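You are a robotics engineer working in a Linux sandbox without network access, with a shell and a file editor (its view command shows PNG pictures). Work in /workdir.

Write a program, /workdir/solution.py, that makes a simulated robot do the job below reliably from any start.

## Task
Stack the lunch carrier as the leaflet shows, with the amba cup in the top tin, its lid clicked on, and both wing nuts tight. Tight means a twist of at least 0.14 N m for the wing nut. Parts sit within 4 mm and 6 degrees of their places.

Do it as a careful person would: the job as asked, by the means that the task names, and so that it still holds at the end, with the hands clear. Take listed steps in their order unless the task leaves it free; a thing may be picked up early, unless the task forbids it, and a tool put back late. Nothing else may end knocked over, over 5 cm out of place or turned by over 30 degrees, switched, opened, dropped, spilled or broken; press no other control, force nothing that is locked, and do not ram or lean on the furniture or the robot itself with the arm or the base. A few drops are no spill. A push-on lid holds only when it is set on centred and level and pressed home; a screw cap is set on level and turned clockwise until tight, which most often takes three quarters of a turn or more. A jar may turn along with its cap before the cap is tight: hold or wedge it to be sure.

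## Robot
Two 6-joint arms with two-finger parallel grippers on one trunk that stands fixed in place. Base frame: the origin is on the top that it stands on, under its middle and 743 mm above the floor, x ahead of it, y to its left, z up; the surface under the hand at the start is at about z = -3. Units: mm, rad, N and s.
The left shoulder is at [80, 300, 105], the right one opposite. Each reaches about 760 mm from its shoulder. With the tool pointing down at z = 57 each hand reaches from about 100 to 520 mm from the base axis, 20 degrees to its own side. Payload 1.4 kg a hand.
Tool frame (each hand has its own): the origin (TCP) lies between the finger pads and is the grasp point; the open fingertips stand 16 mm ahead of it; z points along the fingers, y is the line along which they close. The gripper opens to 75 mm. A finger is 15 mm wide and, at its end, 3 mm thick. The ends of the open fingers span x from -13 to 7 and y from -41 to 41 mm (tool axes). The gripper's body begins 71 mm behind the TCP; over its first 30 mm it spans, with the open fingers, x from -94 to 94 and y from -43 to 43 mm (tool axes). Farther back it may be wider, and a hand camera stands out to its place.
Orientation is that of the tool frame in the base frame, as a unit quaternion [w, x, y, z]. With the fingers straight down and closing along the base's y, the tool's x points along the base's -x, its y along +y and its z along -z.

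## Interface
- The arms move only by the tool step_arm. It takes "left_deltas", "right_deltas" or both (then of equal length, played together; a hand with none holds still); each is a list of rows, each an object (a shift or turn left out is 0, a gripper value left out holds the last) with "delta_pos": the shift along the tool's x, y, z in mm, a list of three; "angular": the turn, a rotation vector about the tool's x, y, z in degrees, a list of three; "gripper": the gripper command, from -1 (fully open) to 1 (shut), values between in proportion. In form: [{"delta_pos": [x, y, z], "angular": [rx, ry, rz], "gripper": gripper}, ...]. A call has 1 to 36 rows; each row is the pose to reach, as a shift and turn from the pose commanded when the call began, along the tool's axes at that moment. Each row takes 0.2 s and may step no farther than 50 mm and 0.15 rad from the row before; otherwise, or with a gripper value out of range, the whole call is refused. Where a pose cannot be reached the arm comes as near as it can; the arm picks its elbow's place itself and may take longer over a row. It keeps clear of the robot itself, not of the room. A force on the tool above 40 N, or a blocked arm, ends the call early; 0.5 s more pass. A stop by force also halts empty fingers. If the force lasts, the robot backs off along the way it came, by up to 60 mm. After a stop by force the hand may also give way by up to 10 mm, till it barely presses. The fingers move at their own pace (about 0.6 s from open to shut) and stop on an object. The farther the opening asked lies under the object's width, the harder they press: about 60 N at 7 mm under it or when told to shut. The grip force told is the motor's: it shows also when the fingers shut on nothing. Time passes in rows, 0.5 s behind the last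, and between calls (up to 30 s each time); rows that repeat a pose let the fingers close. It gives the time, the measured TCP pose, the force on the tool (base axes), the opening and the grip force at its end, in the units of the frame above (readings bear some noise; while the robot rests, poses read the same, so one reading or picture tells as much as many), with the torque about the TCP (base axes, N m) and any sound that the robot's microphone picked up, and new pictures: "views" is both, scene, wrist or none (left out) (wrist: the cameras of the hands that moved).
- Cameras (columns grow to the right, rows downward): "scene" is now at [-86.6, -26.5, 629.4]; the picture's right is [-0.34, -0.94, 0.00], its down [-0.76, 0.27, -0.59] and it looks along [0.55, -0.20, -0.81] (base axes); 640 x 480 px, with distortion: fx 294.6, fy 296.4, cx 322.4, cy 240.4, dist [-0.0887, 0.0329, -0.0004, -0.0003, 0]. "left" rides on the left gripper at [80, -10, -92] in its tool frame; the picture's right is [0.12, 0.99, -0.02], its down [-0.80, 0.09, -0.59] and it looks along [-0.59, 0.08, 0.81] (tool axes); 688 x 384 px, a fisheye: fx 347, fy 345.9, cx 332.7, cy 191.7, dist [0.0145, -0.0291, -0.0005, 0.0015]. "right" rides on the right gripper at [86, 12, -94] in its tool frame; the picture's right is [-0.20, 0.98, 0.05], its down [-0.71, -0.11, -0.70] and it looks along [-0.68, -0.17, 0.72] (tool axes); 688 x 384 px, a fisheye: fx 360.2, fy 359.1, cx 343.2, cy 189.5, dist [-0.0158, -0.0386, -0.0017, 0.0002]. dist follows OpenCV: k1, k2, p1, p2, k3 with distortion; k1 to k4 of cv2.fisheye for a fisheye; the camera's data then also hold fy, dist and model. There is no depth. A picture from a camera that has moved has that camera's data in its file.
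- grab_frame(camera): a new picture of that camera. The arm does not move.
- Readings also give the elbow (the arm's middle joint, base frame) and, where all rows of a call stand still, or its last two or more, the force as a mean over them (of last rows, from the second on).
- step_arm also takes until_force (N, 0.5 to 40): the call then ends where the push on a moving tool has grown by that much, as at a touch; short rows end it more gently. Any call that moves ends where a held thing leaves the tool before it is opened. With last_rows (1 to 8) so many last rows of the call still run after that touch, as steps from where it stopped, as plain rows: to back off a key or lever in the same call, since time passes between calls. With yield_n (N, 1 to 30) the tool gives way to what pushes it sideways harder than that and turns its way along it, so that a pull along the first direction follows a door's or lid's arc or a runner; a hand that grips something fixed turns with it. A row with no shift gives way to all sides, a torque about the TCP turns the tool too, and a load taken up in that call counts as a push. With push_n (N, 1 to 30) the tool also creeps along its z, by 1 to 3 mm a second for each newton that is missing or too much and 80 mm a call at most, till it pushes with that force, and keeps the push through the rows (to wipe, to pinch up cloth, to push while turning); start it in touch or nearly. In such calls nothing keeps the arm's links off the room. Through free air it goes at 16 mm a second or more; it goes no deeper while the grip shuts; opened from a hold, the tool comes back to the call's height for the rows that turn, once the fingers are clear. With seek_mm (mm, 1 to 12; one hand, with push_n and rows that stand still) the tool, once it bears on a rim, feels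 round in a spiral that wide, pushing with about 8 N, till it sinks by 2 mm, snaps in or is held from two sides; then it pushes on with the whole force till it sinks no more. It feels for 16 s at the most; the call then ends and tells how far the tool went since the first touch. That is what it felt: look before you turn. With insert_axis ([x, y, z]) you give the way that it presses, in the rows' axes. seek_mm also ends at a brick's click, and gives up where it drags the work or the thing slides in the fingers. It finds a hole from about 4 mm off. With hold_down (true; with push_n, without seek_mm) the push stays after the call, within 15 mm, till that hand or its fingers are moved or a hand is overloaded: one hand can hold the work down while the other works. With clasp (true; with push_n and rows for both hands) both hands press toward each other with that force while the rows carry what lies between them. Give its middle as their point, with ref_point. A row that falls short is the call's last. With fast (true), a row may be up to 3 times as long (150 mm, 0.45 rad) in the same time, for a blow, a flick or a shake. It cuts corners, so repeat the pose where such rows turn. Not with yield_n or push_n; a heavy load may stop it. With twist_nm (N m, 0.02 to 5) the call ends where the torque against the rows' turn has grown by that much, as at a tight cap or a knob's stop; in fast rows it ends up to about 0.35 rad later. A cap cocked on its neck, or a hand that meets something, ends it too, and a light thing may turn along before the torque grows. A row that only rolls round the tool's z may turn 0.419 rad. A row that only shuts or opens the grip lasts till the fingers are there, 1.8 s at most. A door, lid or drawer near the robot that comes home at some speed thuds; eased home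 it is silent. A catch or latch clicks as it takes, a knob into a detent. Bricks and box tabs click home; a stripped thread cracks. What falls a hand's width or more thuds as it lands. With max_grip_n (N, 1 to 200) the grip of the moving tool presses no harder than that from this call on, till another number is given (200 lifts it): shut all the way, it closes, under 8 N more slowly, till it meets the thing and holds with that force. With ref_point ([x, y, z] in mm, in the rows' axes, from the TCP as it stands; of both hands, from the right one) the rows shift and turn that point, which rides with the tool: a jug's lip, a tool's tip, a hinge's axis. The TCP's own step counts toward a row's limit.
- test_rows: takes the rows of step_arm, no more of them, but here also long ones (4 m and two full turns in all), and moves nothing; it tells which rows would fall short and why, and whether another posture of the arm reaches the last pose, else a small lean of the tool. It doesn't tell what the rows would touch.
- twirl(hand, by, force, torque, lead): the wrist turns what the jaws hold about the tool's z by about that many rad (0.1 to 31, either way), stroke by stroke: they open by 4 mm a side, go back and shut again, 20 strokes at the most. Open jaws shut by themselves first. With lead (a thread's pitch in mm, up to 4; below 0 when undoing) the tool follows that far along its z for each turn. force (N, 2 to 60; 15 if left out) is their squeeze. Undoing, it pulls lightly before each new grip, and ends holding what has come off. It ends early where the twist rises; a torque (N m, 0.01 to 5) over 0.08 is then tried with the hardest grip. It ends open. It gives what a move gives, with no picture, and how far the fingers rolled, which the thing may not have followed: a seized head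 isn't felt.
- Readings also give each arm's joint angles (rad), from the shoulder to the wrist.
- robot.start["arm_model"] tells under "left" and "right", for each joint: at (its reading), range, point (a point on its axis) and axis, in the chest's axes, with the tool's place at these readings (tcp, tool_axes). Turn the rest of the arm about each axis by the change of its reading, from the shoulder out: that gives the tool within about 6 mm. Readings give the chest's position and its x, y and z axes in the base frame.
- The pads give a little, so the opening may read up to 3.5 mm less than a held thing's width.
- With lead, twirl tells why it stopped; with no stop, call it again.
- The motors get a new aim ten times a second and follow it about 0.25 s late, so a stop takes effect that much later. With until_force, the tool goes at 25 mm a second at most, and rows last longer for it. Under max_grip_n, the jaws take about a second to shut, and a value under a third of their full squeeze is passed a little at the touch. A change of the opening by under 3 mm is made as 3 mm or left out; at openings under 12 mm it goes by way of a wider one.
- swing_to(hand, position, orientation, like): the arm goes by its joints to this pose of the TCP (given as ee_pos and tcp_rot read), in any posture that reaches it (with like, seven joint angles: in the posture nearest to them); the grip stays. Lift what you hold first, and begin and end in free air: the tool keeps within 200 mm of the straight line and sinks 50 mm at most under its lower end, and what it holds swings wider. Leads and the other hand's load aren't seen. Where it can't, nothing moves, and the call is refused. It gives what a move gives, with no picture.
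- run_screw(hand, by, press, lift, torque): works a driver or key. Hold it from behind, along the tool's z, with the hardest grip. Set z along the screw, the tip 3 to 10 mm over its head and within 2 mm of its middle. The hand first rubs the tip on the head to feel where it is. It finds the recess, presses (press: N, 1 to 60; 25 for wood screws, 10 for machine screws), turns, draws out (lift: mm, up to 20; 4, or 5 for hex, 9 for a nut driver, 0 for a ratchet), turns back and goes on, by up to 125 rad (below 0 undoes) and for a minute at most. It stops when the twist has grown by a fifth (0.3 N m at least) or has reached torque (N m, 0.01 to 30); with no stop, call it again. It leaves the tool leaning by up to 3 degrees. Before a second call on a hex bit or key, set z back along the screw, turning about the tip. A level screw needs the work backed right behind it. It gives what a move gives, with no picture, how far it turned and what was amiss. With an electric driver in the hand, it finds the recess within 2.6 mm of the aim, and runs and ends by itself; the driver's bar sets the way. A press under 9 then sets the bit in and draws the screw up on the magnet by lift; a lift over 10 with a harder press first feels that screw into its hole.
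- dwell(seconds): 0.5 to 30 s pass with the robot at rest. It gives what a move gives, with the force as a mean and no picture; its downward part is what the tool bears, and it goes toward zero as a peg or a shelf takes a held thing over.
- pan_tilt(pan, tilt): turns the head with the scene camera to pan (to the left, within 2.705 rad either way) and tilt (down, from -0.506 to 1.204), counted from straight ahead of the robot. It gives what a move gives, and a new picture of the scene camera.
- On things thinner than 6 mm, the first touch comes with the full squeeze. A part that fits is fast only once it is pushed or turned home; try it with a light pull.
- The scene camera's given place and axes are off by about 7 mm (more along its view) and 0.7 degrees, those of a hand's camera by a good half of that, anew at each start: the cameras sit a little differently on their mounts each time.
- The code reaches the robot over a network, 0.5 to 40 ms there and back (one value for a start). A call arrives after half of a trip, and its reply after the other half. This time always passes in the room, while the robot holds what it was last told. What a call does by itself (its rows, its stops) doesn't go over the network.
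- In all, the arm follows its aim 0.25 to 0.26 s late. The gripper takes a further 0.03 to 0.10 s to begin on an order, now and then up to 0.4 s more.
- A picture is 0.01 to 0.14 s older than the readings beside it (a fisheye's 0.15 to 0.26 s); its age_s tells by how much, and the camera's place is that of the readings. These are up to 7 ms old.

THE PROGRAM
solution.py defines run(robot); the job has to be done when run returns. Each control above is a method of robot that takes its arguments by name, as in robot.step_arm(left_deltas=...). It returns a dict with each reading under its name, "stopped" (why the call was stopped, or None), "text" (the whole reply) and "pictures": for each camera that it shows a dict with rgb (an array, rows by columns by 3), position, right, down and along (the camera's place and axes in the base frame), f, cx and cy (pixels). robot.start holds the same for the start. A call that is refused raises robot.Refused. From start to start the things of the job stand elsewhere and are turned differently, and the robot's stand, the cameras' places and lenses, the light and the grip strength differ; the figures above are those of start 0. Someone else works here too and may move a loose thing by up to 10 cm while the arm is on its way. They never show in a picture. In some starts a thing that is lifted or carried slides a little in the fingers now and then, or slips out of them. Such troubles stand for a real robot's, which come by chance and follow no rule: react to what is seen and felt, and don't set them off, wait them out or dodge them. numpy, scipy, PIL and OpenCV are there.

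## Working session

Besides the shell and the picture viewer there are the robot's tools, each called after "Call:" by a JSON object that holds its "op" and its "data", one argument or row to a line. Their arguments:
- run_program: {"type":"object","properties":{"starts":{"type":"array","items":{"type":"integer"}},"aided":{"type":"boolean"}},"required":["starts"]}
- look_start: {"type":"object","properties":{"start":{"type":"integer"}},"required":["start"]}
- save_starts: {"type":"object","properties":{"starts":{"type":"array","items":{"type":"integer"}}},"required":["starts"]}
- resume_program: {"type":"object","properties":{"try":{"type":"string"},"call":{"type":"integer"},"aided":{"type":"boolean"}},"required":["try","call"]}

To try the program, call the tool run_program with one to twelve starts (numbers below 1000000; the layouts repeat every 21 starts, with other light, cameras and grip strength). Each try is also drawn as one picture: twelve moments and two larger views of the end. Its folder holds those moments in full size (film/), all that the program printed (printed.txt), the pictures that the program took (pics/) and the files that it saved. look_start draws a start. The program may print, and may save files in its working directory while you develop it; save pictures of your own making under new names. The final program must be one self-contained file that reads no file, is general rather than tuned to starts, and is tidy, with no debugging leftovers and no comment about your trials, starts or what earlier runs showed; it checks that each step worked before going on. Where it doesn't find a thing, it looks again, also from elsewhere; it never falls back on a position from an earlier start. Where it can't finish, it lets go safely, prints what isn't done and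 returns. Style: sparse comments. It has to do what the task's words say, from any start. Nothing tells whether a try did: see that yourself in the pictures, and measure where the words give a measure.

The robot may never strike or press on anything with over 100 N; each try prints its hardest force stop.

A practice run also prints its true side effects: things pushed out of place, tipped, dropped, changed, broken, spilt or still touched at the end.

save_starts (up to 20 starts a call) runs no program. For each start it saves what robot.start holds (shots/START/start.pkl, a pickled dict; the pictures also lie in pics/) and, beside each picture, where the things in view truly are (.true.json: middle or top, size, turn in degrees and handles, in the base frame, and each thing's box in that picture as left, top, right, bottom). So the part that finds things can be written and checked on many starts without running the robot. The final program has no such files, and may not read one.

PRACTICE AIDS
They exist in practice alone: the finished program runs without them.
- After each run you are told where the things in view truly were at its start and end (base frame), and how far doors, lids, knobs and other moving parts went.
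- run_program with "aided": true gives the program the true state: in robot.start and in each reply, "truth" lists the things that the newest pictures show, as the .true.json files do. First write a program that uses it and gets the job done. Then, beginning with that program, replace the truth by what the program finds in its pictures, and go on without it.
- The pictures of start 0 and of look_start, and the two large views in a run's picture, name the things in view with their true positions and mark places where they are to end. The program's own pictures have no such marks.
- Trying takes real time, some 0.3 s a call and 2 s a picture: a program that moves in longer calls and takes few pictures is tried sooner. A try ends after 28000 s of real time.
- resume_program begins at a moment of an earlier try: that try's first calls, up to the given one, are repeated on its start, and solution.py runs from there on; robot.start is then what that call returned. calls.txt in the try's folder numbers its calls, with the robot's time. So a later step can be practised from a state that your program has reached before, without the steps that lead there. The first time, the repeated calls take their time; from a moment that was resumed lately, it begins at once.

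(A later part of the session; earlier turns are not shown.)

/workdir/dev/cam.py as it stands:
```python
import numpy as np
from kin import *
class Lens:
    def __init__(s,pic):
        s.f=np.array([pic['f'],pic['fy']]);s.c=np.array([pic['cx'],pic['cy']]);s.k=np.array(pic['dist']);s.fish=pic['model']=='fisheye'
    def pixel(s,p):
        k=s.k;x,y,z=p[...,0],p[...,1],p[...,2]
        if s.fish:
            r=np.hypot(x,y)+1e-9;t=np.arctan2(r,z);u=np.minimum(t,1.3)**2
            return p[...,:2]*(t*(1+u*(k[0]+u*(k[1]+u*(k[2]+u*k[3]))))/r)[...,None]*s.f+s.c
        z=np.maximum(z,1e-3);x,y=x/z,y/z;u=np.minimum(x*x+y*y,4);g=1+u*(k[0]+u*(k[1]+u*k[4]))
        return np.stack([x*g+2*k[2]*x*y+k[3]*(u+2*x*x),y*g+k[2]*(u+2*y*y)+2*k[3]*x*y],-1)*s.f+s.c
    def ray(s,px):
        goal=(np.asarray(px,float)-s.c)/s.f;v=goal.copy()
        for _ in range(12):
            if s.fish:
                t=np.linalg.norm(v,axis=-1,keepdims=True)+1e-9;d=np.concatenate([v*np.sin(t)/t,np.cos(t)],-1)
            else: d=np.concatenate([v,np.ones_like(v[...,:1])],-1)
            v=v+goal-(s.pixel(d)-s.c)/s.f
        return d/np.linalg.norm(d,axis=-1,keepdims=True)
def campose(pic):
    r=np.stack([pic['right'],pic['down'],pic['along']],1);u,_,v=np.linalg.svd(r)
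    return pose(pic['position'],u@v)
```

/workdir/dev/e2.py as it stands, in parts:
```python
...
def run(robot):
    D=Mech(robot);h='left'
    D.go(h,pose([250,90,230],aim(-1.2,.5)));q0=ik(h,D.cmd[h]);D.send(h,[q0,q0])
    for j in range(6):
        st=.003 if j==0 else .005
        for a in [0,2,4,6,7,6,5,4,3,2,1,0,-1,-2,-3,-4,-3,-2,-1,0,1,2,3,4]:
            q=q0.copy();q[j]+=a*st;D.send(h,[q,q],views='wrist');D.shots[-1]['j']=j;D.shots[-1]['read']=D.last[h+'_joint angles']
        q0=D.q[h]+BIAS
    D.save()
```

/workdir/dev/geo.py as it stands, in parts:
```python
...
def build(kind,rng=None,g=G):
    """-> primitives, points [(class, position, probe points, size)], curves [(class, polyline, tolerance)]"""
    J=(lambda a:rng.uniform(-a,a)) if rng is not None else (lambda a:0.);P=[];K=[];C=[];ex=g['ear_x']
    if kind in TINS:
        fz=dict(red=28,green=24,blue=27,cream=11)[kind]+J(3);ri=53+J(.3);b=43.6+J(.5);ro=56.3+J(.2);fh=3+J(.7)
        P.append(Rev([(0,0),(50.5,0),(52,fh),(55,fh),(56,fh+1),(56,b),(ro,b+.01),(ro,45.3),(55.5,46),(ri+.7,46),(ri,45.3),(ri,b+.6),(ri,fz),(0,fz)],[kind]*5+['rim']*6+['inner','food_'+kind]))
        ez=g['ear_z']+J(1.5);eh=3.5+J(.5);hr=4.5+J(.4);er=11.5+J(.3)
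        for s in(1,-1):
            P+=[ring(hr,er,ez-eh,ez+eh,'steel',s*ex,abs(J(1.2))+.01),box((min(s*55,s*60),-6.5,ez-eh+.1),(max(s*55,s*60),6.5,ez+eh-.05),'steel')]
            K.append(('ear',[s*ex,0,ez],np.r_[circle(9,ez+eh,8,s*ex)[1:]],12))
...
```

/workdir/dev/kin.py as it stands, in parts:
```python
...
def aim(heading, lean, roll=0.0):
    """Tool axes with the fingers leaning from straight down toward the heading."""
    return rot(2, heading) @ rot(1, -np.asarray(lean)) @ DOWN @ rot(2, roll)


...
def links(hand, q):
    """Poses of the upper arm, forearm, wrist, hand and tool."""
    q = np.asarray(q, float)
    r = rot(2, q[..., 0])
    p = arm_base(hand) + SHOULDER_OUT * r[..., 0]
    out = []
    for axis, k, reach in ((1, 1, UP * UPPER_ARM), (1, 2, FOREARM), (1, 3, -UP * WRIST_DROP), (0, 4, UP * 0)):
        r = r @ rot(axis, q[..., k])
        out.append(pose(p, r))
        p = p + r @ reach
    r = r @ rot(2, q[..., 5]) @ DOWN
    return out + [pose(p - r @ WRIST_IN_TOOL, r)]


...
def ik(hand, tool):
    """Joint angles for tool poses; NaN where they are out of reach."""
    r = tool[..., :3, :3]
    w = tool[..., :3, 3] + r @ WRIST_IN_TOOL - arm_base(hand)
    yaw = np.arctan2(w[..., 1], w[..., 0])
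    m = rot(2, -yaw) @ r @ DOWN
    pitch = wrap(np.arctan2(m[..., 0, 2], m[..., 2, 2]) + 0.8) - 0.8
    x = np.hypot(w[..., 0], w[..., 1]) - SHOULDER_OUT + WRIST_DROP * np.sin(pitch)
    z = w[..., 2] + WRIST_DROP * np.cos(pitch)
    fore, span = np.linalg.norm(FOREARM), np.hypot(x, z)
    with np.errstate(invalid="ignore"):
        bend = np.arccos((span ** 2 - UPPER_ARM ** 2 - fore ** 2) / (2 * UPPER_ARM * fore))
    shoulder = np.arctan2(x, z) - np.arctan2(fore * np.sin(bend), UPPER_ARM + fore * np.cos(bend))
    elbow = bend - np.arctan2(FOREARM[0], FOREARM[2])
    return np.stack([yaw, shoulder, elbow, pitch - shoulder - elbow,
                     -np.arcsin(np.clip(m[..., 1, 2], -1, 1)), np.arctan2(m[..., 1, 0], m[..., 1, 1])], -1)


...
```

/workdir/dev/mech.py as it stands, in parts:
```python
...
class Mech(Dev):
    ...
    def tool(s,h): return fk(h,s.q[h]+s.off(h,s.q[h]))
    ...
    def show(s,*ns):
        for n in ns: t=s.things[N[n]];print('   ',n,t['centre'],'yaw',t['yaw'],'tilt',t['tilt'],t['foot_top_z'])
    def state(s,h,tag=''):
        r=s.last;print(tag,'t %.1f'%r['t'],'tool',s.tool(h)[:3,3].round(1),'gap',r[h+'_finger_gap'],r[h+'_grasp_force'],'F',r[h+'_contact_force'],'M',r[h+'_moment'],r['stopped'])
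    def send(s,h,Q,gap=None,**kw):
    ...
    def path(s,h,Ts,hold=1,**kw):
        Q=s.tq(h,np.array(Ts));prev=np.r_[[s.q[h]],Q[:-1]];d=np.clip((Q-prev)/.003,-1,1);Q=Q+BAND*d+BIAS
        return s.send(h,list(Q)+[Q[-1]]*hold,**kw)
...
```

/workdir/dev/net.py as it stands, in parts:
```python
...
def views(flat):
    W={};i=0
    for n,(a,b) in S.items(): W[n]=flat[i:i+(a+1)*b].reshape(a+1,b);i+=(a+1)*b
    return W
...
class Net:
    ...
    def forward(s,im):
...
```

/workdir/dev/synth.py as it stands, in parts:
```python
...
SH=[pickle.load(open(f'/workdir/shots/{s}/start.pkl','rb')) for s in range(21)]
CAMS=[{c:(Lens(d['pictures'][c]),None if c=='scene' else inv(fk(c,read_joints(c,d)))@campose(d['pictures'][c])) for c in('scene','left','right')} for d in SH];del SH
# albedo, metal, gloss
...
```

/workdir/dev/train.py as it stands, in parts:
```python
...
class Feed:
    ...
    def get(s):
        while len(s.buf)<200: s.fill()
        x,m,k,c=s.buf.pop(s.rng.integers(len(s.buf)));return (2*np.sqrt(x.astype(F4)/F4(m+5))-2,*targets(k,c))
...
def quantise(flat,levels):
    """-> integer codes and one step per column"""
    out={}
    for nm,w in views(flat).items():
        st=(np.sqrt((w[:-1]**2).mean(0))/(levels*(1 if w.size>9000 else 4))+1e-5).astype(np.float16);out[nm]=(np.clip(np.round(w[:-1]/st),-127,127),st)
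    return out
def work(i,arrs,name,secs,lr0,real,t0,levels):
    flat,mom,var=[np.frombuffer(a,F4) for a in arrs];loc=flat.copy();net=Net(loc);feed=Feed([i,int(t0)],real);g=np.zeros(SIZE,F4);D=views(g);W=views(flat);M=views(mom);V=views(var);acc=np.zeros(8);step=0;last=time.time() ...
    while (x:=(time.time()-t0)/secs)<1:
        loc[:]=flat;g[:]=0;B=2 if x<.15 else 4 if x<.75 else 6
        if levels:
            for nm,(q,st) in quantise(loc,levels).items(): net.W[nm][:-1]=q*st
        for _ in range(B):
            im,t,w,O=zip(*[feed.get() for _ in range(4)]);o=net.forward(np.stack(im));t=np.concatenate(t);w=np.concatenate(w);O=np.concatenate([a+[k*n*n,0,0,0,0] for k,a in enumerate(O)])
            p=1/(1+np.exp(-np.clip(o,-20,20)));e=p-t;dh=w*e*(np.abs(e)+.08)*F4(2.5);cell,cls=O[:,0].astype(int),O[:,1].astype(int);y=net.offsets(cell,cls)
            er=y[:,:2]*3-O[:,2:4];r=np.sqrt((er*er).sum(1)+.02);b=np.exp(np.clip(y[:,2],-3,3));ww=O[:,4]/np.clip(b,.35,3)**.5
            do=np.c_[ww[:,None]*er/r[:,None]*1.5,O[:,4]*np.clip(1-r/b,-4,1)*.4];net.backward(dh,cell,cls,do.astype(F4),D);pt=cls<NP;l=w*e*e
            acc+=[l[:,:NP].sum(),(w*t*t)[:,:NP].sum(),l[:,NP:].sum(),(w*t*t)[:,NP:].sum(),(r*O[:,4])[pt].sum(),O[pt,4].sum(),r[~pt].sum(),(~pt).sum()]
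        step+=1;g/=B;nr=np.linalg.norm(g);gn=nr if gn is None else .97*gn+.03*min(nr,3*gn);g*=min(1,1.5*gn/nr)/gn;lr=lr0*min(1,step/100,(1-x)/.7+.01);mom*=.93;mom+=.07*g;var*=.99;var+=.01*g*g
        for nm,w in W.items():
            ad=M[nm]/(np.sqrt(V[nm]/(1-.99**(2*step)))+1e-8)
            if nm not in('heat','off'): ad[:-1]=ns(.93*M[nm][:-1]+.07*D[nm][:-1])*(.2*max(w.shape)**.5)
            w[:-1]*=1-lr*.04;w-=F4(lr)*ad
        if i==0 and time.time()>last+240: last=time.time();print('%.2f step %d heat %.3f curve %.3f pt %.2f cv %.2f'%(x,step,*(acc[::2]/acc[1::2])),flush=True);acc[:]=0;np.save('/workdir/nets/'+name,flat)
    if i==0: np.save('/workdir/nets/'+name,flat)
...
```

```bash
mkdir -p /workdir/src; cd /workdir/src; cat > 0_head.py <<'E'
"""Stacks the lunch carrier with two soft arms, guided by the head and hand cameras."""
import base64
import lzma

import numpy as np
from scipy.ndimage import maximum_filter
from scipy.spatial import cKDTree
from scipy.spatial.transform import Rotation

E
cat > 1_kin.py <<'E'
# Geometry and kinematics

SIDE = {"left": 1.0, "right": -1.0}
OTHER = {"left": "right", "right": "left"}
DOWN = np.diag([-1.0, 1.0, -1.0])
UP = np.array([0.0, 0.0, 1.0])
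SHOULDER_Z, SHOULDER_OUT, UPPER_ARM, WRIST_DROP = 105.1, 20.0, 264.0, 74.0
FOREARM = np.array([245.0, 0.0, 60.0])
WRIST_IN_TOOL = np.array([-44.0, 0.0, -166.3])
JOINT_LOW = np.array([-2.58, -1.536, -1.536, -3.107, -1.536, -2.059])
JOINT_HIGH = np.array([2.58, 2.059, 1.483, -0.035, 1.536, 2.059])
LINK_MASSES = ((1.4, (0, 0, 130)), (1.0, (120, 0, 55)), (0.47, (20, 0, -55)), (0.4, (0, 0, -35)), (0.7, (-35, 0, -90)))


def norm(v):
    return np.sqrt((np.asarray(v) ** 2).sum(-1))


def wrap(angle, period=2 * np.pi):
    return (angle + period / 2) % period - period / 2


def bearing(v):
    return np.arctan2(v[..., 1], v[..., 0])


def rot(axis, angle):
    angle = np.asarray(angle, float)
    i, j = (axis + 1) % 3, (axis + 2) % 3
    m = np.zeros(angle.shape + (3, 3))
    m[..., axis, axis] = 1
    m[..., i, i] = m[..., j, j] = np.cos(angle)
    m[..., j, i] = np.sin(angle)
    m[..., i, j] = -m[..., j, i]
    return m


def turn(vector):
    return Rotation.from_rotvec(vector).as_matrix()


def turn_vector(r):
    return Rotation.from_matrix(r).as_rotvec()


def pose(p=(0, 0, 0), r=np.eye(3)):
    p, r = np.asarray(p, float), np.asarray(r, float)
    t = np.zeros(np.broadcast_shapes(p.shape[:-1], r.shape[:-2]) + (4, 4))
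    t[..., :3, :3], t[..., :3, 3], t[..., 3, 3] = r, p, 1
    return t


def raised(height):
    return pose(np.multiply.outer(height, UP))


def spun(angle):
    return pose(r=rot(2, angle))


def inv(t):
    r = np.swapaxes(t[..., :3, :3], -1, -2)
    return pose(-(r @ t[..., :3, 3:])[..., 0], r)


def apply(t, points):
    shift = t[:3, 3] if t.ndim == 2 else t[..., None, :3, 3]
    return np.asarray(points) @ np.swapaxes(t[..., :3, :3], -1, -2) + shift


def shifted(t, step):
    """The pose moved, and turned about its own origin, along the outer axes."""
    return pose(t[..., :3, 3] + step[..., :3], turn(step[..., 3:]) @ t[..., :3, :3])


def step_between(a, b):
    spin = turn_vector(b[..., :3, :3] @ np.swapaxes(a[..., :3, :3], -1, -2))
    return np.concatenate([b[..., :3, 3] - a[..., :3, 3], spin], -1)


def straight(a, b, mm, rad):
    step = step_between(a, b)
    count = int(max(norm(step[:3]) / mm, norm(step[3:]) / rad)) + 1
    return shifted(a, np.outer(np.arange(1, count + 1) / count, step))


def aim(heading, lean, roll=0.0):
    """Tool axes with the fingers leaning from straight down toward the heading."""
    return rot(2, heading) @ rot(1, -np.asarray(lean)) @ DOWN @ rot(2, roll)


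def arm_base(hand):
    return np.array([60.0, 300.0 * SIDE[hand], SHOULDER_Z])


def links(hand, q):
    """Poses of the upper arm, forearm, wrist, hand and tool."""
    r = rot(2, q[..., 0])
    p = arm_base(hand) + SHOULDER_OUT * r[..., 0]
    out = []
    for axis, k, reach in ((1, 1, UP * UPPER_ARM), (1, 2, FOREARM), (1, 3, -UP * WRIST_DROP), (0, 4, UP * 0)):
        r = r @ rot(axis, q[..., k])
        out.append(pose(p, r))
        p = p + r @ reach
    r = r @ rot(2, q[..., 5]) @ DOWN
    return out + [pose(p - r @ WRIST_IN_TOOL, r)]


def fk(hand, q):
    return links(hand, q)[-1]


def ik(hand, tool):
    """Joint angles for tool poses; NaN where they are out of reach."""
    r = tool[..., :3, :3]
    w = tool[..., :3, 3] + r @ WRIST_IN_TOOL - arm_base(hand)
    yaw = bearing(w)
    m = rot(2, -yaw) @ r @ DOWN
    pitch = wrap(np.arctan2(m[..., 0, 2], m[..., 2, 2]) + 0.8) - 0.8
    x = norm(w[..., :2]) - SHOULDER_OUT + WRIST_DROP * np.sin(pitch)
    z = w[..., 2] + WRIST_DROP * np.cos(pitch)
    fore = norm(FOREARM)
    with np.errstate(invalid="ignore"):
        bend = np.arccos((x ** 2 + z ** 2 - UPPER_ARM ** 2 - fore ** 2) / (2 * UPPER_ARM * fore))
    shoulder = np.arctan2(x, z) - np.arctan2(fore * np.sin(bend), UPPER_ARM + fore * np.cos(bend))
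    elbow = bend - np.arctan2(FOREARM[0], FOREARM[2])
    return np.stack([yaw, shoulder, elbow, pitch - shoulder - elbow,
                     -np.arcsin(np.clip(m[..., 1, 2], -1, 1)), bearing(m[..., 1, 1::-1])], -1)


def joint_room(q):
    """Distance to the nearest joint stop or singular posture, in rad."""
    room = np.minimum(q - JOINT_LOW, JOINT_HIGH - q).min(-1)
    fore = q[..., 1] + q[..., 2]
    out = (SHOULDER_OUT + UPPER_ARM * np.sin(q[..., 1]) + FOREARM[0] * np.cos(fore) + FOREARM[2] * np.sin(fore)
           - WRIST_DROP * np.sin(fore + q[..., 3]))
    limits = [room, (q[..., 2] + 1.1) / 2, (out - 90) / 200, 1.4 - np.abs(q[..., 4])]
    return np.nan_to_num(np.min(limits, 0), nan=-1.0)


def joint_lines(hand, frames):
    """Directions of the six joint axes and a point on each."""
    pitch, wrist = frames[0][..., :3, 1], frames[3]
    axes = [np.broadcast_to(UP, pitch.shape), pitch, pitch, pitch, wrist[..., :3, 0], wrist[..., :3, 2]]
    points = [np.broadcast_to(arm_base(hand), pitch.shape)] + [frames[i][..., :3, 3] for i in (0, 1, 2, 3, 3)]
    return np.stack(axes, -2), np.stack(points, -2)


def jacobian(hand, q, point):
    axes, points = joint_lines(hand, links(hand, q))
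    return np.hstack([np.cross(axes, point - points), axes]).T


def gravity(hand, q, load):
    """Joint torques from the arm's own weight, and from a load (mass, place in the tool), in N m."""
    frames = links(hand, q)
    axes, points = joint_lines(hand, frames)

    def torque(link, mass, place):
        centre = frames[link][..., :3, :3] @ np.asarray(place, float) + frames[link][..., :3, 3]
        about = (np.cross(centre[..., None, :] - points, -9.81e-3 * mass * UP) * axes).sum(-1)
        return about * (np.arange(6) <= link + 1)

    return sum(torque(i, *link) for i, link in enumerate(LINK_MASSES)), torque(4, *load)


def read_joints(hand, reply):
    a, s = reply[hand + "_joint angles"], SIDE[hand]
    q = np.array([-s * a[0], a[1], a[3] - np.pi / 2, a[4] - np.pi / 2, s * (a[5] - np.pi / 2), s * a[6]])
    tip = fk(hand, q)[:3, 3]
    jac = jacobian(hand, q, tip)[:3]
    return q + jac.T @ np.linalg.solve(jac @ jac.T + 1e4 * np.eye(3), reply[hand + "_ee_pos"] - tip)

E
cat > 2_vision.py <<'E'
# Cameras and the detector

TINS = ("red", "green", "blue", "cream")
POINT_CLASSES = TINS + ("ear", "tip", "foot", "frame", "knob", "eye", "gripend", "grip", "cup", "cap", "well",
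                        "nut", "wing", "hub", "finger", "block", "corner")
CLASSES = POINT_CLASSES + ("rim", "rod", "plate", "cuprim", "capedge", "board")


class Lens:
    def __init__(self, picture):
        self.focal = np.array([picture["f"], picture["fy"]])
        self.centre = np.array([picture["cx"], picture["cy"]])
        self.dist = picture["dist"]
        self.fisheye = picture["model"] == "fisheye"
        self.size = np.array(picture["rgb"].shape[1::-1])

    def pixel(self, p):
        k = self.dist
        if self.fisheye:
            r = norm(p[..., :2]) + 1e-9
            angle = np.arctan2(r, p[..., 2])
            u = np.minimum(angle, 1.3) ** 2
            flat = p[..., :2] * (angle * np.polyval([*k[3::-1], 1], u) / r)[..., None]
        else:
            x, y = np.moveaxis(p[..., :2] / np.maximum(p[..., 2:], 1e-3), -1, 0)
            u = np.minimum(x * x + y * y, 4)
            g = np.polyval([k[4], k[1], k[0], 1], u)
            flat = np.stack([x * g + 2 * k[2] * x * y + k[3] * (u + 2 * x * x),
                             y * g + 2 * k[3] * x * y + k[2] * (u + 2 * y * y)], -1)
        return flat * self.focal + self.centre

    def ray(self, pixel):
        flat = (pixel - self.centre) / self.focal
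        for _ in range(12):
            r = norm(flat)[..., None] + 1e-9
            angle = r if self.fisheye else np.arctan(r)
            ray = np.concatenate([flat * np.sin(angle) / r, np.cos(angle)], -1)
            flat = flat + (pixel - self.pixel(ray)) / self.focal
        return ray

    def shows(self, p, border=0):
        pixel = self.pixel(p)
        return (p[..., 2] > 0.53 * norm(p)) & ((pixel > border) & (pixel < self.size - border)).all(-1)


def camera_pose(picture):
    u, _, v = np.linalg.svd(np.stack([picture["right"], picture["down"], picture["along"]], 1))
    return pose(picture["position"], u @ v)


class Detector:
    """A small U-Net that marks the parts' key points and outlines."""
    DOWNWARD, UPWARD = (1, 2, 2, 2, 1), (1, 1, 2)

    def __init__(self):
        data, self.layers = lzma.decompress(base64.b85decode("".join(WEIGHTS.split()))), []
        while data:
            rows, columns = map(int, np.frombuffer(data, "<u2", 2))
            step, bias = np.frombuffer(data, "<f2", 2 * columns, 4).astype(np.float32).reshape(2, -1)
            codes = np.frombuffer(data, np.int8, rows * columns, 4 + 4 * columns).reshape(rows, columns)
            self.layers.append((codes * step, bias))
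            data = data[4 + (4 + rows) * columns:]

    @staticmethod
    def dense(x, layer):
        return (x.reshape(-1, x.shape[-1]) @ layer[0] + layer[1]).reshape(*x.shape[:-1], -1)

    @staticmethod
    def residual(x, layer):
        h, w, c = x.shape
        flat = np.pad(x, ((1, 2), (1, 1), (0, 0))).reshape(-1, c)
        out = sum(flat[k // 3 * (w + 2) + k % 3:][:h * (w + 2)] @ layer[0][k * c:k * c + c] for k in range(9))
        return np.maximum(x + out.reshape(h, w + 2, c)[:, :w] + layer[1], 0)

    def features(self, rgb):
        x = 2 * np.sqrt(np.pad(rgb, ((0, -rgb.shape[0] % 32), (0, -rgb.shape[1] % 32), (0, 0)))
                        / np.float32(rgb.mean() + 5)) - 2
        x = np.lib.stride_tricks.sliding_window_view(np.pad(x, ((1, 1), (1, 1), (0, 0)), "edge"), (4, 4, 3))
        x = x[::2, ::2].reshape(len(x) // 2 + 1, -1, 48)
        layers, skips = iter(self.layers), []
        for level, depth in enumerate(self.DOWNWARD):
            if level:
                h, w, c = x.shape
                x = x.reshape(h // 2, 2, w // 2, -1).swapaxes(1, 2).reshape(h // 2, w // 2, -1)
            x = np.maximum(self.dense(x, next(layers)), 0)
            for _ in range(depth):
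                x = self.residual(x, next(layers))
            skips.append(x)
        for skip, depth in zip(skips[-2::-1], self.UPWARD):
            x = self.dense(x, next(layers)).reshape(*x.shape[:2], 2, -1).swapaxes(1, 2).reshape(skip.shape)
            x = np.maximum(x + skip, 0)
            for _ in range(depth):
                x = self.residual(x, next(layers))
        return np.maximum(self.dense(x, next(layers)), 0)

    def __call__(self, rgb, upside_down):
        """Rows of class, column, row, score and spread in pixels."""
        features = self.features(rgb[::-1, ::-1] if upside_down else rgb)
        heat = 1 / (1 + np.exp(-np.clip(self.dense(features, self.layers[-2]), -20, 20)))
        row, column, kind = np.nonzero(heat > 0.15)
        if not len(row):
            return np.zeros((0, 5))
        vote = self.dense(features[row, column], self.layers[-1]).reshape(len(row), -1, 3)[np.arange(len(row)), kind]
        pixel = np.c_[column, row] * 4 + 1.5 + 3 * vote[:, :2]
        if upside_down:
            pixel = np.array(rgb.shape[1::-1]) - 1 - pixel
        score, spread = heat[row, column, kind], np.exp(vote[:, 2])
        votes = np.c_[kind, pixel, score, spread]
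        on_curve = kind >= len(POINT_CLASSES)
        found = [*votes[on_curve & (score > 0.5) & (norm(vote[:, :2]) < 0.6)]]
        free = ~on_curve
        peaks = np.nonzero(free & (score > 0.25) & (score == maximum_filter(heat, (3, 3, 1))[row, column, kind]))[0]
        for i in peaks[np.argsort(-score[peaks])]:
            if free[i]:
                near = free & (kind == kind[i]) & (norm(pixel - pixel[i]) < 2.5 + 1.5 * spread[i])
                centre = np.average(pixel[near], 0, (score[near] / spread[near]) ** 2)
                found.append([kind[i], *centre, score[i], spread[i]])
                free &= ~near
        return np.reshape(found, (-1, 5))

E
cat > 3_parts.py <<'E'
# The parts, in mm at scale 1, with the origin in the middle of the underside

NUTS = ("nut", "second nut")
ROD_X, ROD_TOP, PLATE_TOP = 67.0, 220.7, 6.0
TIN_RADIUS, TIN_HEIGHT, TIN_PITCH, EAR_Z, EAR_HALF = 54.7, 45.6, 43.0, 31.5, 3.5
GRIP_Z, WING_Z = 43.0, 15.0


def ring(radius, z, count=72):
    return rot(2, np.linspace(0, 2 * np.pi, count))[..., 0] * radius + UP * z


def pair(label, x, y, z):
    return [(label, (x, y, z)), (label, (-x, -y, z))]


def solid(radius, low, high, x=0.0, y=0.0, half=(0.0, 0.0), hollow=False):
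    """An upright prism over a rectangle with rounded corners, or only its wall."""
    return x, y, (low + high) / 2, *half, (high - low) / 2, radius, hollow


class Part:
    def __init__(self, marks, lines, solids, mass=0.0, rest=np.eye(4)):
        self.marks, self.lines, self.solids, self.mass, self.rest = marks, lines, np.array(solids, float), mass, rest
        shell = []
        for x, y, z, a, b, c, radius, _ in self.solids:
            outline = ring(1.0, 0, 13 if max(a, b, radius) > 15 else 5)[1:]
            outline = outline * radius + np.sign(outline.round(3)) * (a, b, 0) + (x, y, z)
            shell += [outline + UP * dz for dz in np.linspace(-c, c, int(c / 15) + 2)]
        self.shell = np.concatenate(shell)

    def distance(self, points):
        s = self.solids
        off = np.abs(points[..., None, :] - s[:, :3]) - s[:, 3:6]
        across = np.hypot(np.maximum(off[..., 0], 0), np.maximum(off[..., 1], 0)) - s[:, 6]
        across = np.where(s[:, 7] > 0, np.abs(across) - 1.5, across)
        outside = np.hypot(np.maximum(across, 0), np.maximum(off[..., 2], 0))
        return (outside + np.minimum(np.maximum(across, off[..., 2]), 0)).min(-1)


def tin(colour, food_top, extra=()):
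    ears = [solid(11.5, EAR_Z - EAR_HALF, EAR_Z + EAR_HALF, x) for x in (ROD_X, -ROD_X)]
    return Part([(colour, (0, 0, TIN_HEIGHT)), *pair("ear", ROD_X, 0, EAR_Z), *extra],
                [("rim", ring(TIN_RADIUS, TIN_HEIGHT))],
                [solid(TIN_RADIUS, 0, 46, hollow=True), solid(TIN_RADIUS, 0, food_top), *ears], 0.4)


NUT = Part([("nut", (0, 0, 8)), ("hub", (0, 0, 0)), *pair("wing", 12, 0, WING_Z)], [],
           [solid(6.5, 0, 10), solid(1.7, 5, 18.4, half=(14, 0))], rest=pose((0, 8, 6.5), rot(0, np.pi / 2)))
PARTS = {
    "frame": Part([("frame", (0, 0, PLATE_TOP)), *pair("tip", ROD_X, 0, ROD_TOP), *pair("foot", ROD_X, 0, PLATE_TOP)],
                  [("plate", ring(59.7, PLATE_TOP - 0.3)),
                   *[("rod", np.linspace((x, 0, 9), (x, 0, ROD_TOP - 2), 50)) for x in (ROD_X, -ROD_X)]],
                  [solid(60, 0, PLATE_TOP), solid(11, 0, PLATE_TOP, half=(ROD_X, 0)),
                   solid(2.8, 0, ROD_TOP, ROD_X), solid(2.8, 0, ROD_TOP, -ROD_X)], 0.4),
    "red": tin("red", 29), "green": tin("green", 29), "blue": tin("blue", 29),
    "cream": tin("cream", 14, [("well", (0, 0, 14))]),
    "cup": Part([("cup", (0, 0, 27))], [("cuprim", ring(20.2, 27, 48))], [solid(21, 0, 27)], 0.04),
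    "cap": Part([("cap", (0, 0, 9.4))], [("capedge", ring(24.3, 9.2, 48))], [solid(24.5, 0, 9.4)]),
    "lid": Part([("knob", (0, 0, 30))], [("plate", ring(56, 4.6))],
                [solid(56, 0, 7), solid(36, 0, 13), solid(13, 0, 30)], 0.12),
    "handle": Part([("grip", (0, 0, GRIP_Z)), *pair("eye", ROD_X, 0, 2), *pair("gripend", 0, 32, GRIP_Z)], [],
                   [solid(11, 0, 4, half=(ROD_X, 0)), solid(7, 0, 4, half=(0, 41)), solid(3, 0, 46, y=42),
                    solid(3, 0, 46, y=-42), solid(8, 35, 51, half=(0, 26))], 0.1),
    NUTS[0]: NUT, NUTS[1]: NUT,
    "block": Part(pair("block", 44, 0, 16), [], [solid(4, 0, 44, half=(51, 18))]),
}

E
cat > 4_world.py <<'E'
# What is where: one Kalman filter over the arms' errors, the cameras' mounts and the parts

def spread(mm, rad):
    return np.r_[np.broadcast_to(mm, 3), np.broadcast_to(rad, 3)]


def on_table(mm, rad):
    return spread((mm, mm, 0.2), (0.003, 0.003, rad))


class World:
    ARM_PRIOR = {
        "offset": (0, (12, 12, 12, 50, 50, 50)),
        "flex": ((0, 1, 2, 10, 25, 10), (0.1, 2, 3, 8, 15, 10)),
        "play": ((3.5, 1.5, 1, 3, 3, 3), (1.5, 1.5, 1, 3, 3, 3)),
        "drift": (0, (2, 2, 2, 5, 5, 5)),
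    }
    PLAY = 0.004

    def __init__(self, start):
        self.detect = Detector()
        self.lens = {name: Lens(picture) for name, picture in start["pictures"].items()}
        self.q = {hand: read_joints(hand, start) for hand in SIDE}
        self.gap = {hand: start[hand + "_finger_gap"] for hand in SIDE}
        self.slack = {hand: np.zeros(6) for hand in SIDE}
        self.mount = {hand: inv(fk(hand, self.q[hand])) @ camera_pose(start["pictures"][hand]) for hand in SIDE}
        self.head = camera_pose(start["pictures"]["scene"])
        self.parent, self.local, self.board_points = {}, {}, np.zeros((0, 3))
        blocks = {"scale": (0.97, [0.035]), "table": (-4, [5]),
                  "head": (0, spread(6, 0.012)), "shake": (0, spread(1, 0.003))}
        for hand in SIDE:
            blocks[hand, "mount"] = 0, spread(4, 0.008)
            for name, (mean, sigma) in self.ARM_PRIOR.items():
                blocks[hand, name] = np.multiply(mean, 1e-3), np.multiply(sigma, 1e-3)
        blocks.update({name: (0, np.ones(6)) for name in PARTS})
        ends = np.cumsum([len(sigma) for _, sigma in blocks.values()])
        self.slot = {name: slice(end - len(block[1]), end) for (name, block), end in zip(blocks.items(), ends)}
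        self.x = np.concatenate([np.broadcast_to(mean, len(sigma)) for mean, sigma in blocks.values()])
        self.cov = np.diag(np.concatenate([sigma for _, sigma in blocks.values()]) ** 2)

    @property
    def scale(self):
        return self.x[self.slot["scale"]][0]

    @property
    def table(self):
        return self.x[self.slot["table"]][0]

    def held(self, hand):
        return next((name for name, parent in self.parent.items() if parent == hand), None)

    def load(self, hand):
        name = self.held(hand)
        return (PARTS[name].mass, apply(self.local[name], 20 * UP)) if name else (0.0, UP)

    def joint_error(self, hand, q, x=None):
        x = self.x if x is None else x
        offset, flex, play, drift = (x[..., self.slot[hand, name]] for name in self.ARM_PRIOR)
        return offset + flex * sum(gravity(hand, q, self.load(hand))) + play * self.slack[hand] + drift

    def joints(self, hand, tool):
        """The readings at which the tool truly stands at these poses."""
        q = ik(hand, tool)
        return q - self.joint_error(hand, q)

    def pose(self, name, x=None):
        x = self.x if x is None else x
        if name == "table":
            return raised(x[..., self.slot[name]][..., 0])
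        if name in SIDE:
            return fk(name, self.q[name] + self.joint_error(name, self.q[name], x))
        return self.pose(self.parent[name], x) @ shifted(self.local[name], x[..., self.slot[name]])

    def relative(self, name, to):
        return inv(self.pose(to)) @ self.pose(name)

    def camera(self, name, x=None):
        x = self.x if x is None else x
        if name == "scene":
            return self.head @ shifted(pose(), x[..., self.slot["head"]] + x[..., self.slot["shake"]])
        return self.pose(name, x) @ self.mount[name] @ shifted(pose(), x[..., self.slot[name, "mount"]])

    def fade(self, block, keep, sigma):
        slot = self.slot[block]
        self.x[slot] *= keep
        self.cov[slot] *= np.reshape(keep, (-1, 1))
        self.cov[:, slot] *= keep
        self.cov[slot, slot] += np.diag(np.square(sigma))

    def put(self, name, parent, local, sigma):
        self.parent[name], self.local[name] = parent, local
        self.fade(name, 0.0, sigma)

    def lay(self, name, place, yaw, mm, rad):
        """Take the part to rest on the table."""
        local = pose((*place[:2], 0), rot(2, yaw)) @ PARTS[name].rest
        sigma = on_table(mm, rad) + (spread((0, 0, 3), (0.1, 0.1, 0)) if name in NUTS + ("block",) else 0)
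        self.put(name, "table", local, sigma)

    def doubt(self, name, sigma):
        self.fade(name, 1.0, sigma)

    def forget(self, name):
        self.parent.pop(name, None)

    def read(self, reply):
        for hand in SIDE:
            q = read_joints(hand, reply)
            step, self.q[hand], self.gap[hand] = q - self.q[hand], q, reply[hand + "_finger_gap"]
            self.slack[hand] = np.clip(self.slack[hand] - step / self.PLAY, -1, 1)
            keep = np.exp(-np.abs(step) / 0.6 - min(norm(step) * 5, 0.06))
            self.fade((hand, "drift"), keep, np.multiply(self.ARM_PRIOR["drift"][1], 1e-3) * np.sqrt(1 - keep ** 2))

    def model(self):
        """Owner, class, place and outline number of everything that a picture may show."""
        rows = []
        for hand in SIDE:
            rows += [(hand, "finger", (1, s * (self.gap[hand] / 2 + 1.3), 15.5), -1) for s in (1, -1)]
        for name in self.parent:
            rows += [(name, label, point, -1) for label, point in PARTS[name].marks]
            for label, line in PARTS[name].lines:
                rows += [(name, label, point, len(rows)) for point in line]
        owner, label, place, outline = zip(*rows)
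        return np.array(owner), np.array([CLASSES.index(c) for c in label]), np.array(place), np.array(outline)

    def project(self, camera, owner, place, x):
        """Pixels, their derivatives by the state, pixels per mm, and which lie ahead of the camera."""
        tries = np.vstack([x, x + 1e-5 * np.eye(len(x))])
        view, points = inv(self.camera(camera, tries)), np.zeros((len(tries), len(place), 3))
        for name in set(owner.tolist()):
            size = 1.0 if name in SIDE else tries[:, self.slot["scale"], None]
            points[:, owner == name] = apply(view @ self.pose(name, tries), place[owner == name] * size)
        lens, at = self.lens[camera], points[0]
        pixel = lens.pixel(at)
        slope = np.stack([lens.pixel(at + d) - pixel for d in 1e-3 * np.eye(3)], -1) / 1e-3
        jac = slope @ (points[1:] - at).transpose(1, 2, 0) / 1e-5
        return pixel, jac, lens.focal[0] / norm(at), lens.shows(at, -60)

    def drop_ray(self, camera, pixel, height):
        eye = self.camera(camera)
        ray = self.lens[camera].ray(pixel) @ eye[:3, :3].T
        return eye[:3, 3] + ray * (self.table + height * self.scale - eye[2, 3]) / np.minimum(ray[..., 2:], -1e-3)

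    def match_points(self, camera, found):
        """Pair key points with detections, the surest first; also the state that they suggest."""
        owner, label, place, outline = self.model()
        marks = np.nonzero(outline < 0)[0]
        pixel, jac, zoom, ahead = self.project(camera, owner[marks], place[marks], self.x)
        i, j = np.nonzero((label[marks, None] == found[:, 0]) & ahead[:, None])
        shift, cov, pairs = np.zeros(len(self.x)), self.cov, []
        while len(i):
            miss = found[j, 1:3] - pixel[i] - jac[i] @ shift
            noise = 2 * point_noise(found[j], zoom[i])[:, None, None] ** 2 * np.eye(2)
            scatter = ((jac.reshape(-1, len(shift)) @ cov).reshape(jac.shape) @ jac.swapaxes(1, 2))[i] + noise
            far = (miss * np.linalg.solve(scatter, miss[..., None])[..., 0]).sum(-1)
            like = found[j, 3] ** 2 * (1 + far / 8) ** -5 / np.sqrt(np.linalg.det(scatter))
            share = like / (np.bincount(i, like)[i] + np.bincount(j, like)[j] - like + 2e-5)
            best = np.argmax(np.where(far < 20, share, 0))
            if far[best] >= 20 or share[best] < 0.55:
                break
            gain = cov @ jac[i[best]].T @ np.linalg.inv(scatter[best])
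            shift, cov = shift + gain @ miss[best], cov - gain @ jac[i[best]] @ cov
            pairs.append((marks[i[best]], j[best]))
            rest = (i != i[best]) & (j != j[best])
            i, j = i[rest], j[rest]
        return np.array(pairs, int).reshape(-1, 2), self.x + shift, cov

    def discover(self, camera, found):
        """Put parts that are new or have moved where the picture shows them. True if there were any."""
        pairs = self.match_points(camera, found)[0]
        owner, label = self.model()[:2]
        spare = np.delete(found, pairs[:, 1], 0)
        lens, view, changed = self.lens[camera], inv(self.camera(camera)), False
        for name, part in PARTS.items():
            anchor, known = CLASSES.index(part.marks[0][0]), name in self.parent
            if known and (self.parent[name] != "table"
                          or ((owner[pairs[:, 0]] == name) & (label[pairs[:, 0]] == anchor)).any()):
                continue
            labels = np.array([CLASSES.index(c) for c, _ in part.marks])
            shape = apply(part.rest, [p for _, p in part.marks]) * self.scale
            yaws = np.arange(0, 2 * np.pi, 0.07)
            best = 0.0, None
            for row in np.nonzero((spare[:, 0] == anchor) & (spare[:, 3] > 0.45))[0]:
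                spot = self.drop_ray(camera, spare[row, 1:3], shape[0, 2] / self.scale)
                if not on_the_bench(spot) or known and norm(spot - self.pose(name)[:3, 3]) > 150:
                    continue
                points = spot + apply(spun(yaws), shape - shape[0])
                miss = norm(lens.pixel(apply(view, points))[:, :, None] - spare[:, 1:3])
                slop = 1.5 + (2 + 0.06 * norm(shape - shape[0])[:, None]) * lens.focal[0] / norm(apply(view, spot))
                fit = (np.exp(-(miss / slop) ** 2 / 2) * spare[:, 3] * (labels[:, None] == spare[:, 0])).max(-1).sum(-1)
                if fit.max() > best[0]:
                    yaw = yaws[fit.argmax()]
                    best = fit.max(), (row, spot - rot(2, yaw) @ shape[0], yaw, fit.max() - spare[row, 3] > 0.25)
            if best[1]:
                row, place, yaw, turned = best[1]
                self.lay(name, place, yaw, 15, 0.2 if turned else 0.9)
                spare, changed = np.delete(spare, row, 0), True
        return changed

    def see(self, camera, picture):
        """Fit the state to a picture. Gives how much of each part was recognised."""
        found = self.detect(picture["rgb"], camera in SIDE)
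        if camera == "scene":
            self.head = camera_pose(picture)
            self.fade("shake", 0.0, spread(1, 0.003))
        self.discover(camera, found)
        pairs, x, cov = self.match_points(camera, found)
        owner, label, place, outline = self.model()
        i, j = pairs.T
        edge = found[(found[:, 0] >= len(POINT_CLASSES)) & (found[:, 0] != CLASSES.index("board"))]
        edge = edge[::len(edge) // 500 + 1]
        for _ in range(5):
            pixel, jac, zoom, ahead = self.project(camera, owner, place, x)
            sigma = point_noise(found[j], zoom[i])
            miss = found[j, 1:3] - pixel[i]
            trust = 1 / (1 + (norm(miss) / sigma) ** 2 / 6)
            k, e, normal = match_outlines(edge, pixel, label, outline, ahead)
            gap = ((edge[e, 1:3] - pixel[k]) * normal).sum(-1)
            across = (normal[:, None] @ jac[k])[:, 0]
            blur = point_noise(edge[e], zoom[k]) ** 2
            close = np.exp(-gap ** 2 / (12 * blur + 12 * ((across @ cov) * across).sum(-1)))
            count = np.bincount(outline[k], close, len(owner))[outline[k]]
            rows = np.vstack([jac[i].reshape(-1, len(x)), across])
            weight = np.r_[np.repeat(trust / sigma ** 2, 2), close / blur * count / (30 + count ** 2 / 12)]
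            cov = np.linalg.solve(np.eye(len(x)) + self.cov @ (rows.T * weight) @ rows, self.cov)
            x = self.x + cov @ (rows.T * weight) @ (np.r_[miss.ravel(), gap] + rows @ (x - self.x))
        self.x, self.cov = x, (cov + cov.T) / 2
        if camera == "scene":
            foot = self.drop_ray(camera, found[found[:, 0] == CLASSES.index("board"), 1:3], 0)
            self.board_points = np.vstack([self.board_points, foot[on_the_bench(foot)]])
        return {name: (trust * found[j, 3])[owner[i] == name].sum() + min(close[owner[k] == name].sum() / 25, 2)
                for name in self.parent}


def on_the_bench(point):
    return (np.abs(point[..., 0] - 350) < 480) & (np.abs(point[..., 1]) < 860)


def point_noise(found, zoom):
    return np.sqrt(0.1 + found[:, 4] ** 2 + (0.3 * zoom) ** 2)


def match_outlines(edge, pixel, label, outline, ahead):
    """The nearest outline piece of its class for each edge point: piece, point and the piece's normal."""
    pieces = np.nonzero((outline[:-1] >= 0) & (outline[:-1] == outline[1:]) & ahead[:-1] & ahead[1:])[0]
    middle = (pixel[pieces] + pixel[pieces + 1]) / 2
    far, nearest = cKDTree(np.c_[label[pieces] * 1e3, middle]).query(edge[:, :3] * (1e3, 1, 1))
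    points = np.nonzero(far < 40)[0]
    pieces = pieces[nearest[points]]
    along = pixel[pieces + 1] - pixel[pieces]
    return pieces, points, along[:, ::-1] * (1, -1) / (norm(along)[:, None] + 1e-9)

E
cat > /workdir/dev/build.py <<'E'
"""build.py NET LEVELS -> dev/sol.py (all modules + weights)"""
import sys,glob,lzma,base64,os,numpy as np
sys.path.insert(0,'/workdir/dev')
def blob(name,levels):
    from train import quantise,views
    flat=np.load('/workdir/nets/%s.npy'%name);W=views(flat);b=b''
    for nm,(q,st) in quantise(flat,levels).items(): b+=np.array(q.shape,'<u2').tobytes()+st.astype('<f2').tobytes()+W[nm][-1].astype('<f2').tobytes()+q.astype(np.int8).tobytes()
    t=base64.b85encode(lzma.compress(b,filters=[dict(id=lzma.FILTER_LZMA2,preset=9,lc=0,lp=0,pb=0)])).decode()
    open('/workdir/dev/weights.txt','w').write('\n'.join(t[i:i+120] for i in range(0,len(t),120)))
if len(sys.argv)>2: blob(sys.argv[1],float(sys.argv[2]))
s='\n'.join(open(f).read() for f in sorted(glob.glob('/workdir/src/*.py')))+'\n# The detector\'s layers: rounded weights, packed with lzma and written in base 85\nWEIGHTS = """\n'+open('/workdir/dev/weights.txt').read()+'\n"""\n'
open('/workdir/dev/sol.py','w').write(s);print(len(s))
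E
cd ../dev; cat ../train_a.log; sleep 420; cat ../train_a.log
```

```text
0.03 step 799 heat 0.976 curve 0.771 pt 2.67 cv 1.66
0.05 step 1573 heat 0.833 curve 0.549 pt 2.43 cv 1.34
0.08 step 2300 heat 0.810 curve 0.525 pt 2.39 cv 1.30
0.03 step 799 heat 0.976 curve 0.771 pt 2.67 cv 1.66
0.05 step 1573 heat 0.833 curve 0.549 pt 2.43 cv 1.34
0.08 step 2300 heat 0.810 curve 0.525 pt 2.39 cv 1.30
0.11 step 3113 heat 0.780 curve 0.496 pt 2.37 cv 1.27
0.13 step 3962 heat 0.767 curve 0.478 pt 2.35 cv 1.25
```

```bash
cd /workdir/dev; cat > diag.py <<'E'
from train import *
flat=np.load('/workdir/nets/%s.npy'%sys.argv[1]);net=Net(flat);f=Feed(5,0);im=np.stack([f.get()[0] for _ in range(24)]);net.forward(im)
for kind,n,x,y in net.tape: a=y.v.reshape(-1,y.dim[3]);on=(a>0).mean(0);print(n,'w %.3f b %.2f act %.2f on %.2f dead %d/%d'%(net.W[n][:-1].std(),net.W[n][-1].mean(),a.std(),on.mean(),(on<1e-3).sum(),len(on)))
on=(net.f>0).mean(0);print('h',net.W['h'][:-1].std(),net.f.std(),on.mean(),(on<1e-4).sum())
E
python3 diag.py a
```

```text
in w 0.177 b -0.07 act 0.17 on 0.42 dead 0/20
e00 w 0.149 b 0.02 act 0.24 on 0.36 dead 0/20
d1 w 0.139 b 0.05 act 0.13 on 0.31 dead 0/40
e10 w 0.155 b -0.01 act 0.16 on 0.14 dead 0/40
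e11 w 0.144 b 0.08 act 0.28 on 0.31 dead 0/40
d2 w 0.129 b -0.06 act 0.17 on 0.11 dead 0/56
e20 w 0.147 b -0.18 act 0.24 on 0.13 dead 0/56
e21 w 0.145 b -0.13 act 0.32 on 0.11 dead 0/56
d3 w 0.140 b -0.31 act 0.32 on 0.11 dead 6/56
e30 w 0.156 b -0.37 act 0.27 on 0.02 dead 0/56
e31 w 0.154 b -0.39 act 0.42 on 0.06 dead 0/56
d4 w 0.146 b -0.36 act 0.51 on 0.12 dead 6/48
e40 w 0.161 b -0.47 act 0.85 on 0.02 dead 3/48
u3 w 0.151 b -0.27 act 0.63 on 0.11 dead 0/56
f30 w 0.125 b -0.56 act 0.29 on 0.02 dead 42/56
u2 w 0.118 b -0.16 act 0.30 on 0.15 dead 0/56
f20 w 0.138 b -0.12 act 0.45 on 0.21 dead 0/56
u1 w 0.102 b -0.13 act 0.27 on 0.24 dead 0/40
f10 w 0.142 b 0.06 act 0.41 on 0.24 dead 0/40
f11 w 0.133 b 0.35 act 1.41 on 0.54 dead 0/40
h 0.12665696 0.72174764 0.4204992223668981 0
```

```bash
cd /workdir/dev; pkill -f train.py; sed -i 's/w\[:-1\]\*=1-lr\*.04;w-=F4(lr)\*ad/w[:-1]*=1-lr*(WD if nm not in("heat","off") else WD\/5);ad[-1]*=.5;w-=F4(lr)*ad/; s/^N=192;/WD=float(os.environ.get("WD",.2));EVERY=float(os.environ.get("EVERY",240))\nN=192;/; s/last+240/last+EVERY/' train.py; pkill -STOP -f synth.py
(EVERY=70 WD=.15 python3 train.py t1 - 430 1e-3 0 1 > t1.log &  EVERY=70 WD=.3 python3 train.py t2 - 430 2.2e-3 0 1 > t2.log; wait); cat t1.log t2.log; python3 diag.py t1 | cut -c1-60 > d1; python3 diag.py t2 > d2; paste d1 d2; pkill -CONT -f synth.py
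```

```text
0.16 step 374 heat 1.085 curve 1.038 pt 2.78 cv 1.54
0.33 step 569 heat 1.000 curve 0.798 pt 2.53 cv 1.31
0.49 step 775 heat 0.942 curve 0.658 pt 2.48 cv 1.23
0.65 step 984 heat 0.890 curve 0.592 pt 2.40 cv 1.19
0.82 step 1169 heat 0.850 curve 0.551 pt 2.35 cv 1.15
0.98 step 1308 heat 0.843 curve 0.521 pt 2.34 cv 1.11
0.16 step 374 heat 1.063 curve 0.969 pt 2.73 cv 1.50
0.33 step 569 heat 0.923 curve 0.668 pt 2.46 cv 1.23
0.49 step 775 heat 0.865 curve 0.555 pt 2.40 cv 1.14
0.65 step 984 heat 0.811 curve 0.502 pt 2.30 cv 1.10
0.82 step 1169 heat 0.759 curve 0.459 pt 2.24 cv 1.05
0.98 step 1308 heat 0.749 curve 0.424 pt 2.21 cv 1.01
in w 0.173 b 0.03 act 0.45 on 0.60 dead 0/20	in w 0.118 b 0.04 act 0.23 on 0.65 dead 0/20
e00 w 0.049 b 0.03 act 0.39 on 0.75 dead 0/20	e00 w 0.057 b 0.04 act 0.26 on 0.72 dead 0/20
d1 w 0.145 b 0.03 act 0.39 on 0.57 dead 1/40	d1 w 0.101 b 0.04 act 0.18 on 0.58 dead 0/40
e10 w 0.039 b 0.02 act 0.43 on 0.64 dead 0/40	e10 w 0.051 b 0.03 act 0.21 on 0.49 dead 0/40
e11 w 0.037 b 0.02 act 0.62 on 0.65 dead 0/40	e11 w 0.048 b 0.03 act 0.33 on 0.62 dead 0/40
d2 w 0.101 b 0.02 act 0.51 on 0.46 dead 0/56	d2 w 0.071 b 0.02 act 0.22 on 0.41 dead 0/56
e20 w 0.032 b 0.02 act 0.59 on 0.56 dead 0/56	e20 w 0.043 b 0.02 act 0.26 on 0.40 dead 0/56
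e21 w 0.031 b 0.02 act 0.79 on 0.58 dead 0/56	e21 w 0.044 b 0.02 act 0.36 on 0.45 dead 0/56
d3 w 0.083 b 0.01 act 0.65 on 0.39 dead 0/56	d3 w 0.060 b 0.01 act 0.25 on 0.37 dead 0/56
e30 w 0.029 b 0.02 act 0.70 on 0.52 dead 0/56	e30 w 0.040 b 0.01 act 0.32 on 0.42 dead 0/56
e31 w 0.029 b 0.02 act 0.87 on 0.58 dead 0/56	e31 w 0.040 b 0.01 act 0.43 on 0.48 dead 0/56
d4 w 0.082 b -0.00 act 0.86 on 0.50 dead 0/48	d4 w 0.061 b -0.01 act 0.38 on 0.41 dead 0/48
e40 w 0.030 b -0.00 act 0.93 on 0.52 dead 0/48	e40 w 0.042 b -0.00 act 0.51 on 0.54 dead 0/48
u3 w 0.072 b 0.02 act 0.95 on 0.71 dead 0/56	u3 w 0.056 b 0.01 act 0.45 on 0.61 dead 0/56
f30 w 0.030 b 0.02 act 1.26 on 0.61 dead 0/56	f30 w 0.042 b 0.01 act 0.70 on 0.55 dead 0/56
u2 w 0.065 b 0.02 act 0.92 on 0.67 dead 0/56	u2 w 0.051 b 0.03 act 0.43 on 0.64 dead 0/56
f20 w 0.034 b 0.02 act 1.37 on 0.68 dead 0/56	f20 w 0.047 b 0.04 act 0.76 on 0.68 dead 0/56
u1 w 0.068 b 0.03 act 0.91 on 0.70 dead 0/40	u1 w 0.056 b 0.04 act 0.47 on 0.68 dead 0/40
f10 w 0.039 b 0.03 act 1.56 on 0.79 dead 0/40	f10 w 0.054 b 0.04 act 1.01 on 0.71 dead 0/40
f11 w 0.040 b 0.02 act 3.36 on 0.83 dead 0/40	f11 w 0.054 b 0.04 act 2.74 on 0.83 dead 0/40
h 0.20476365 3.4360704 0.6424241807725695 0	h 0.14041875 1.8949401 0.685833740234375 0
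```

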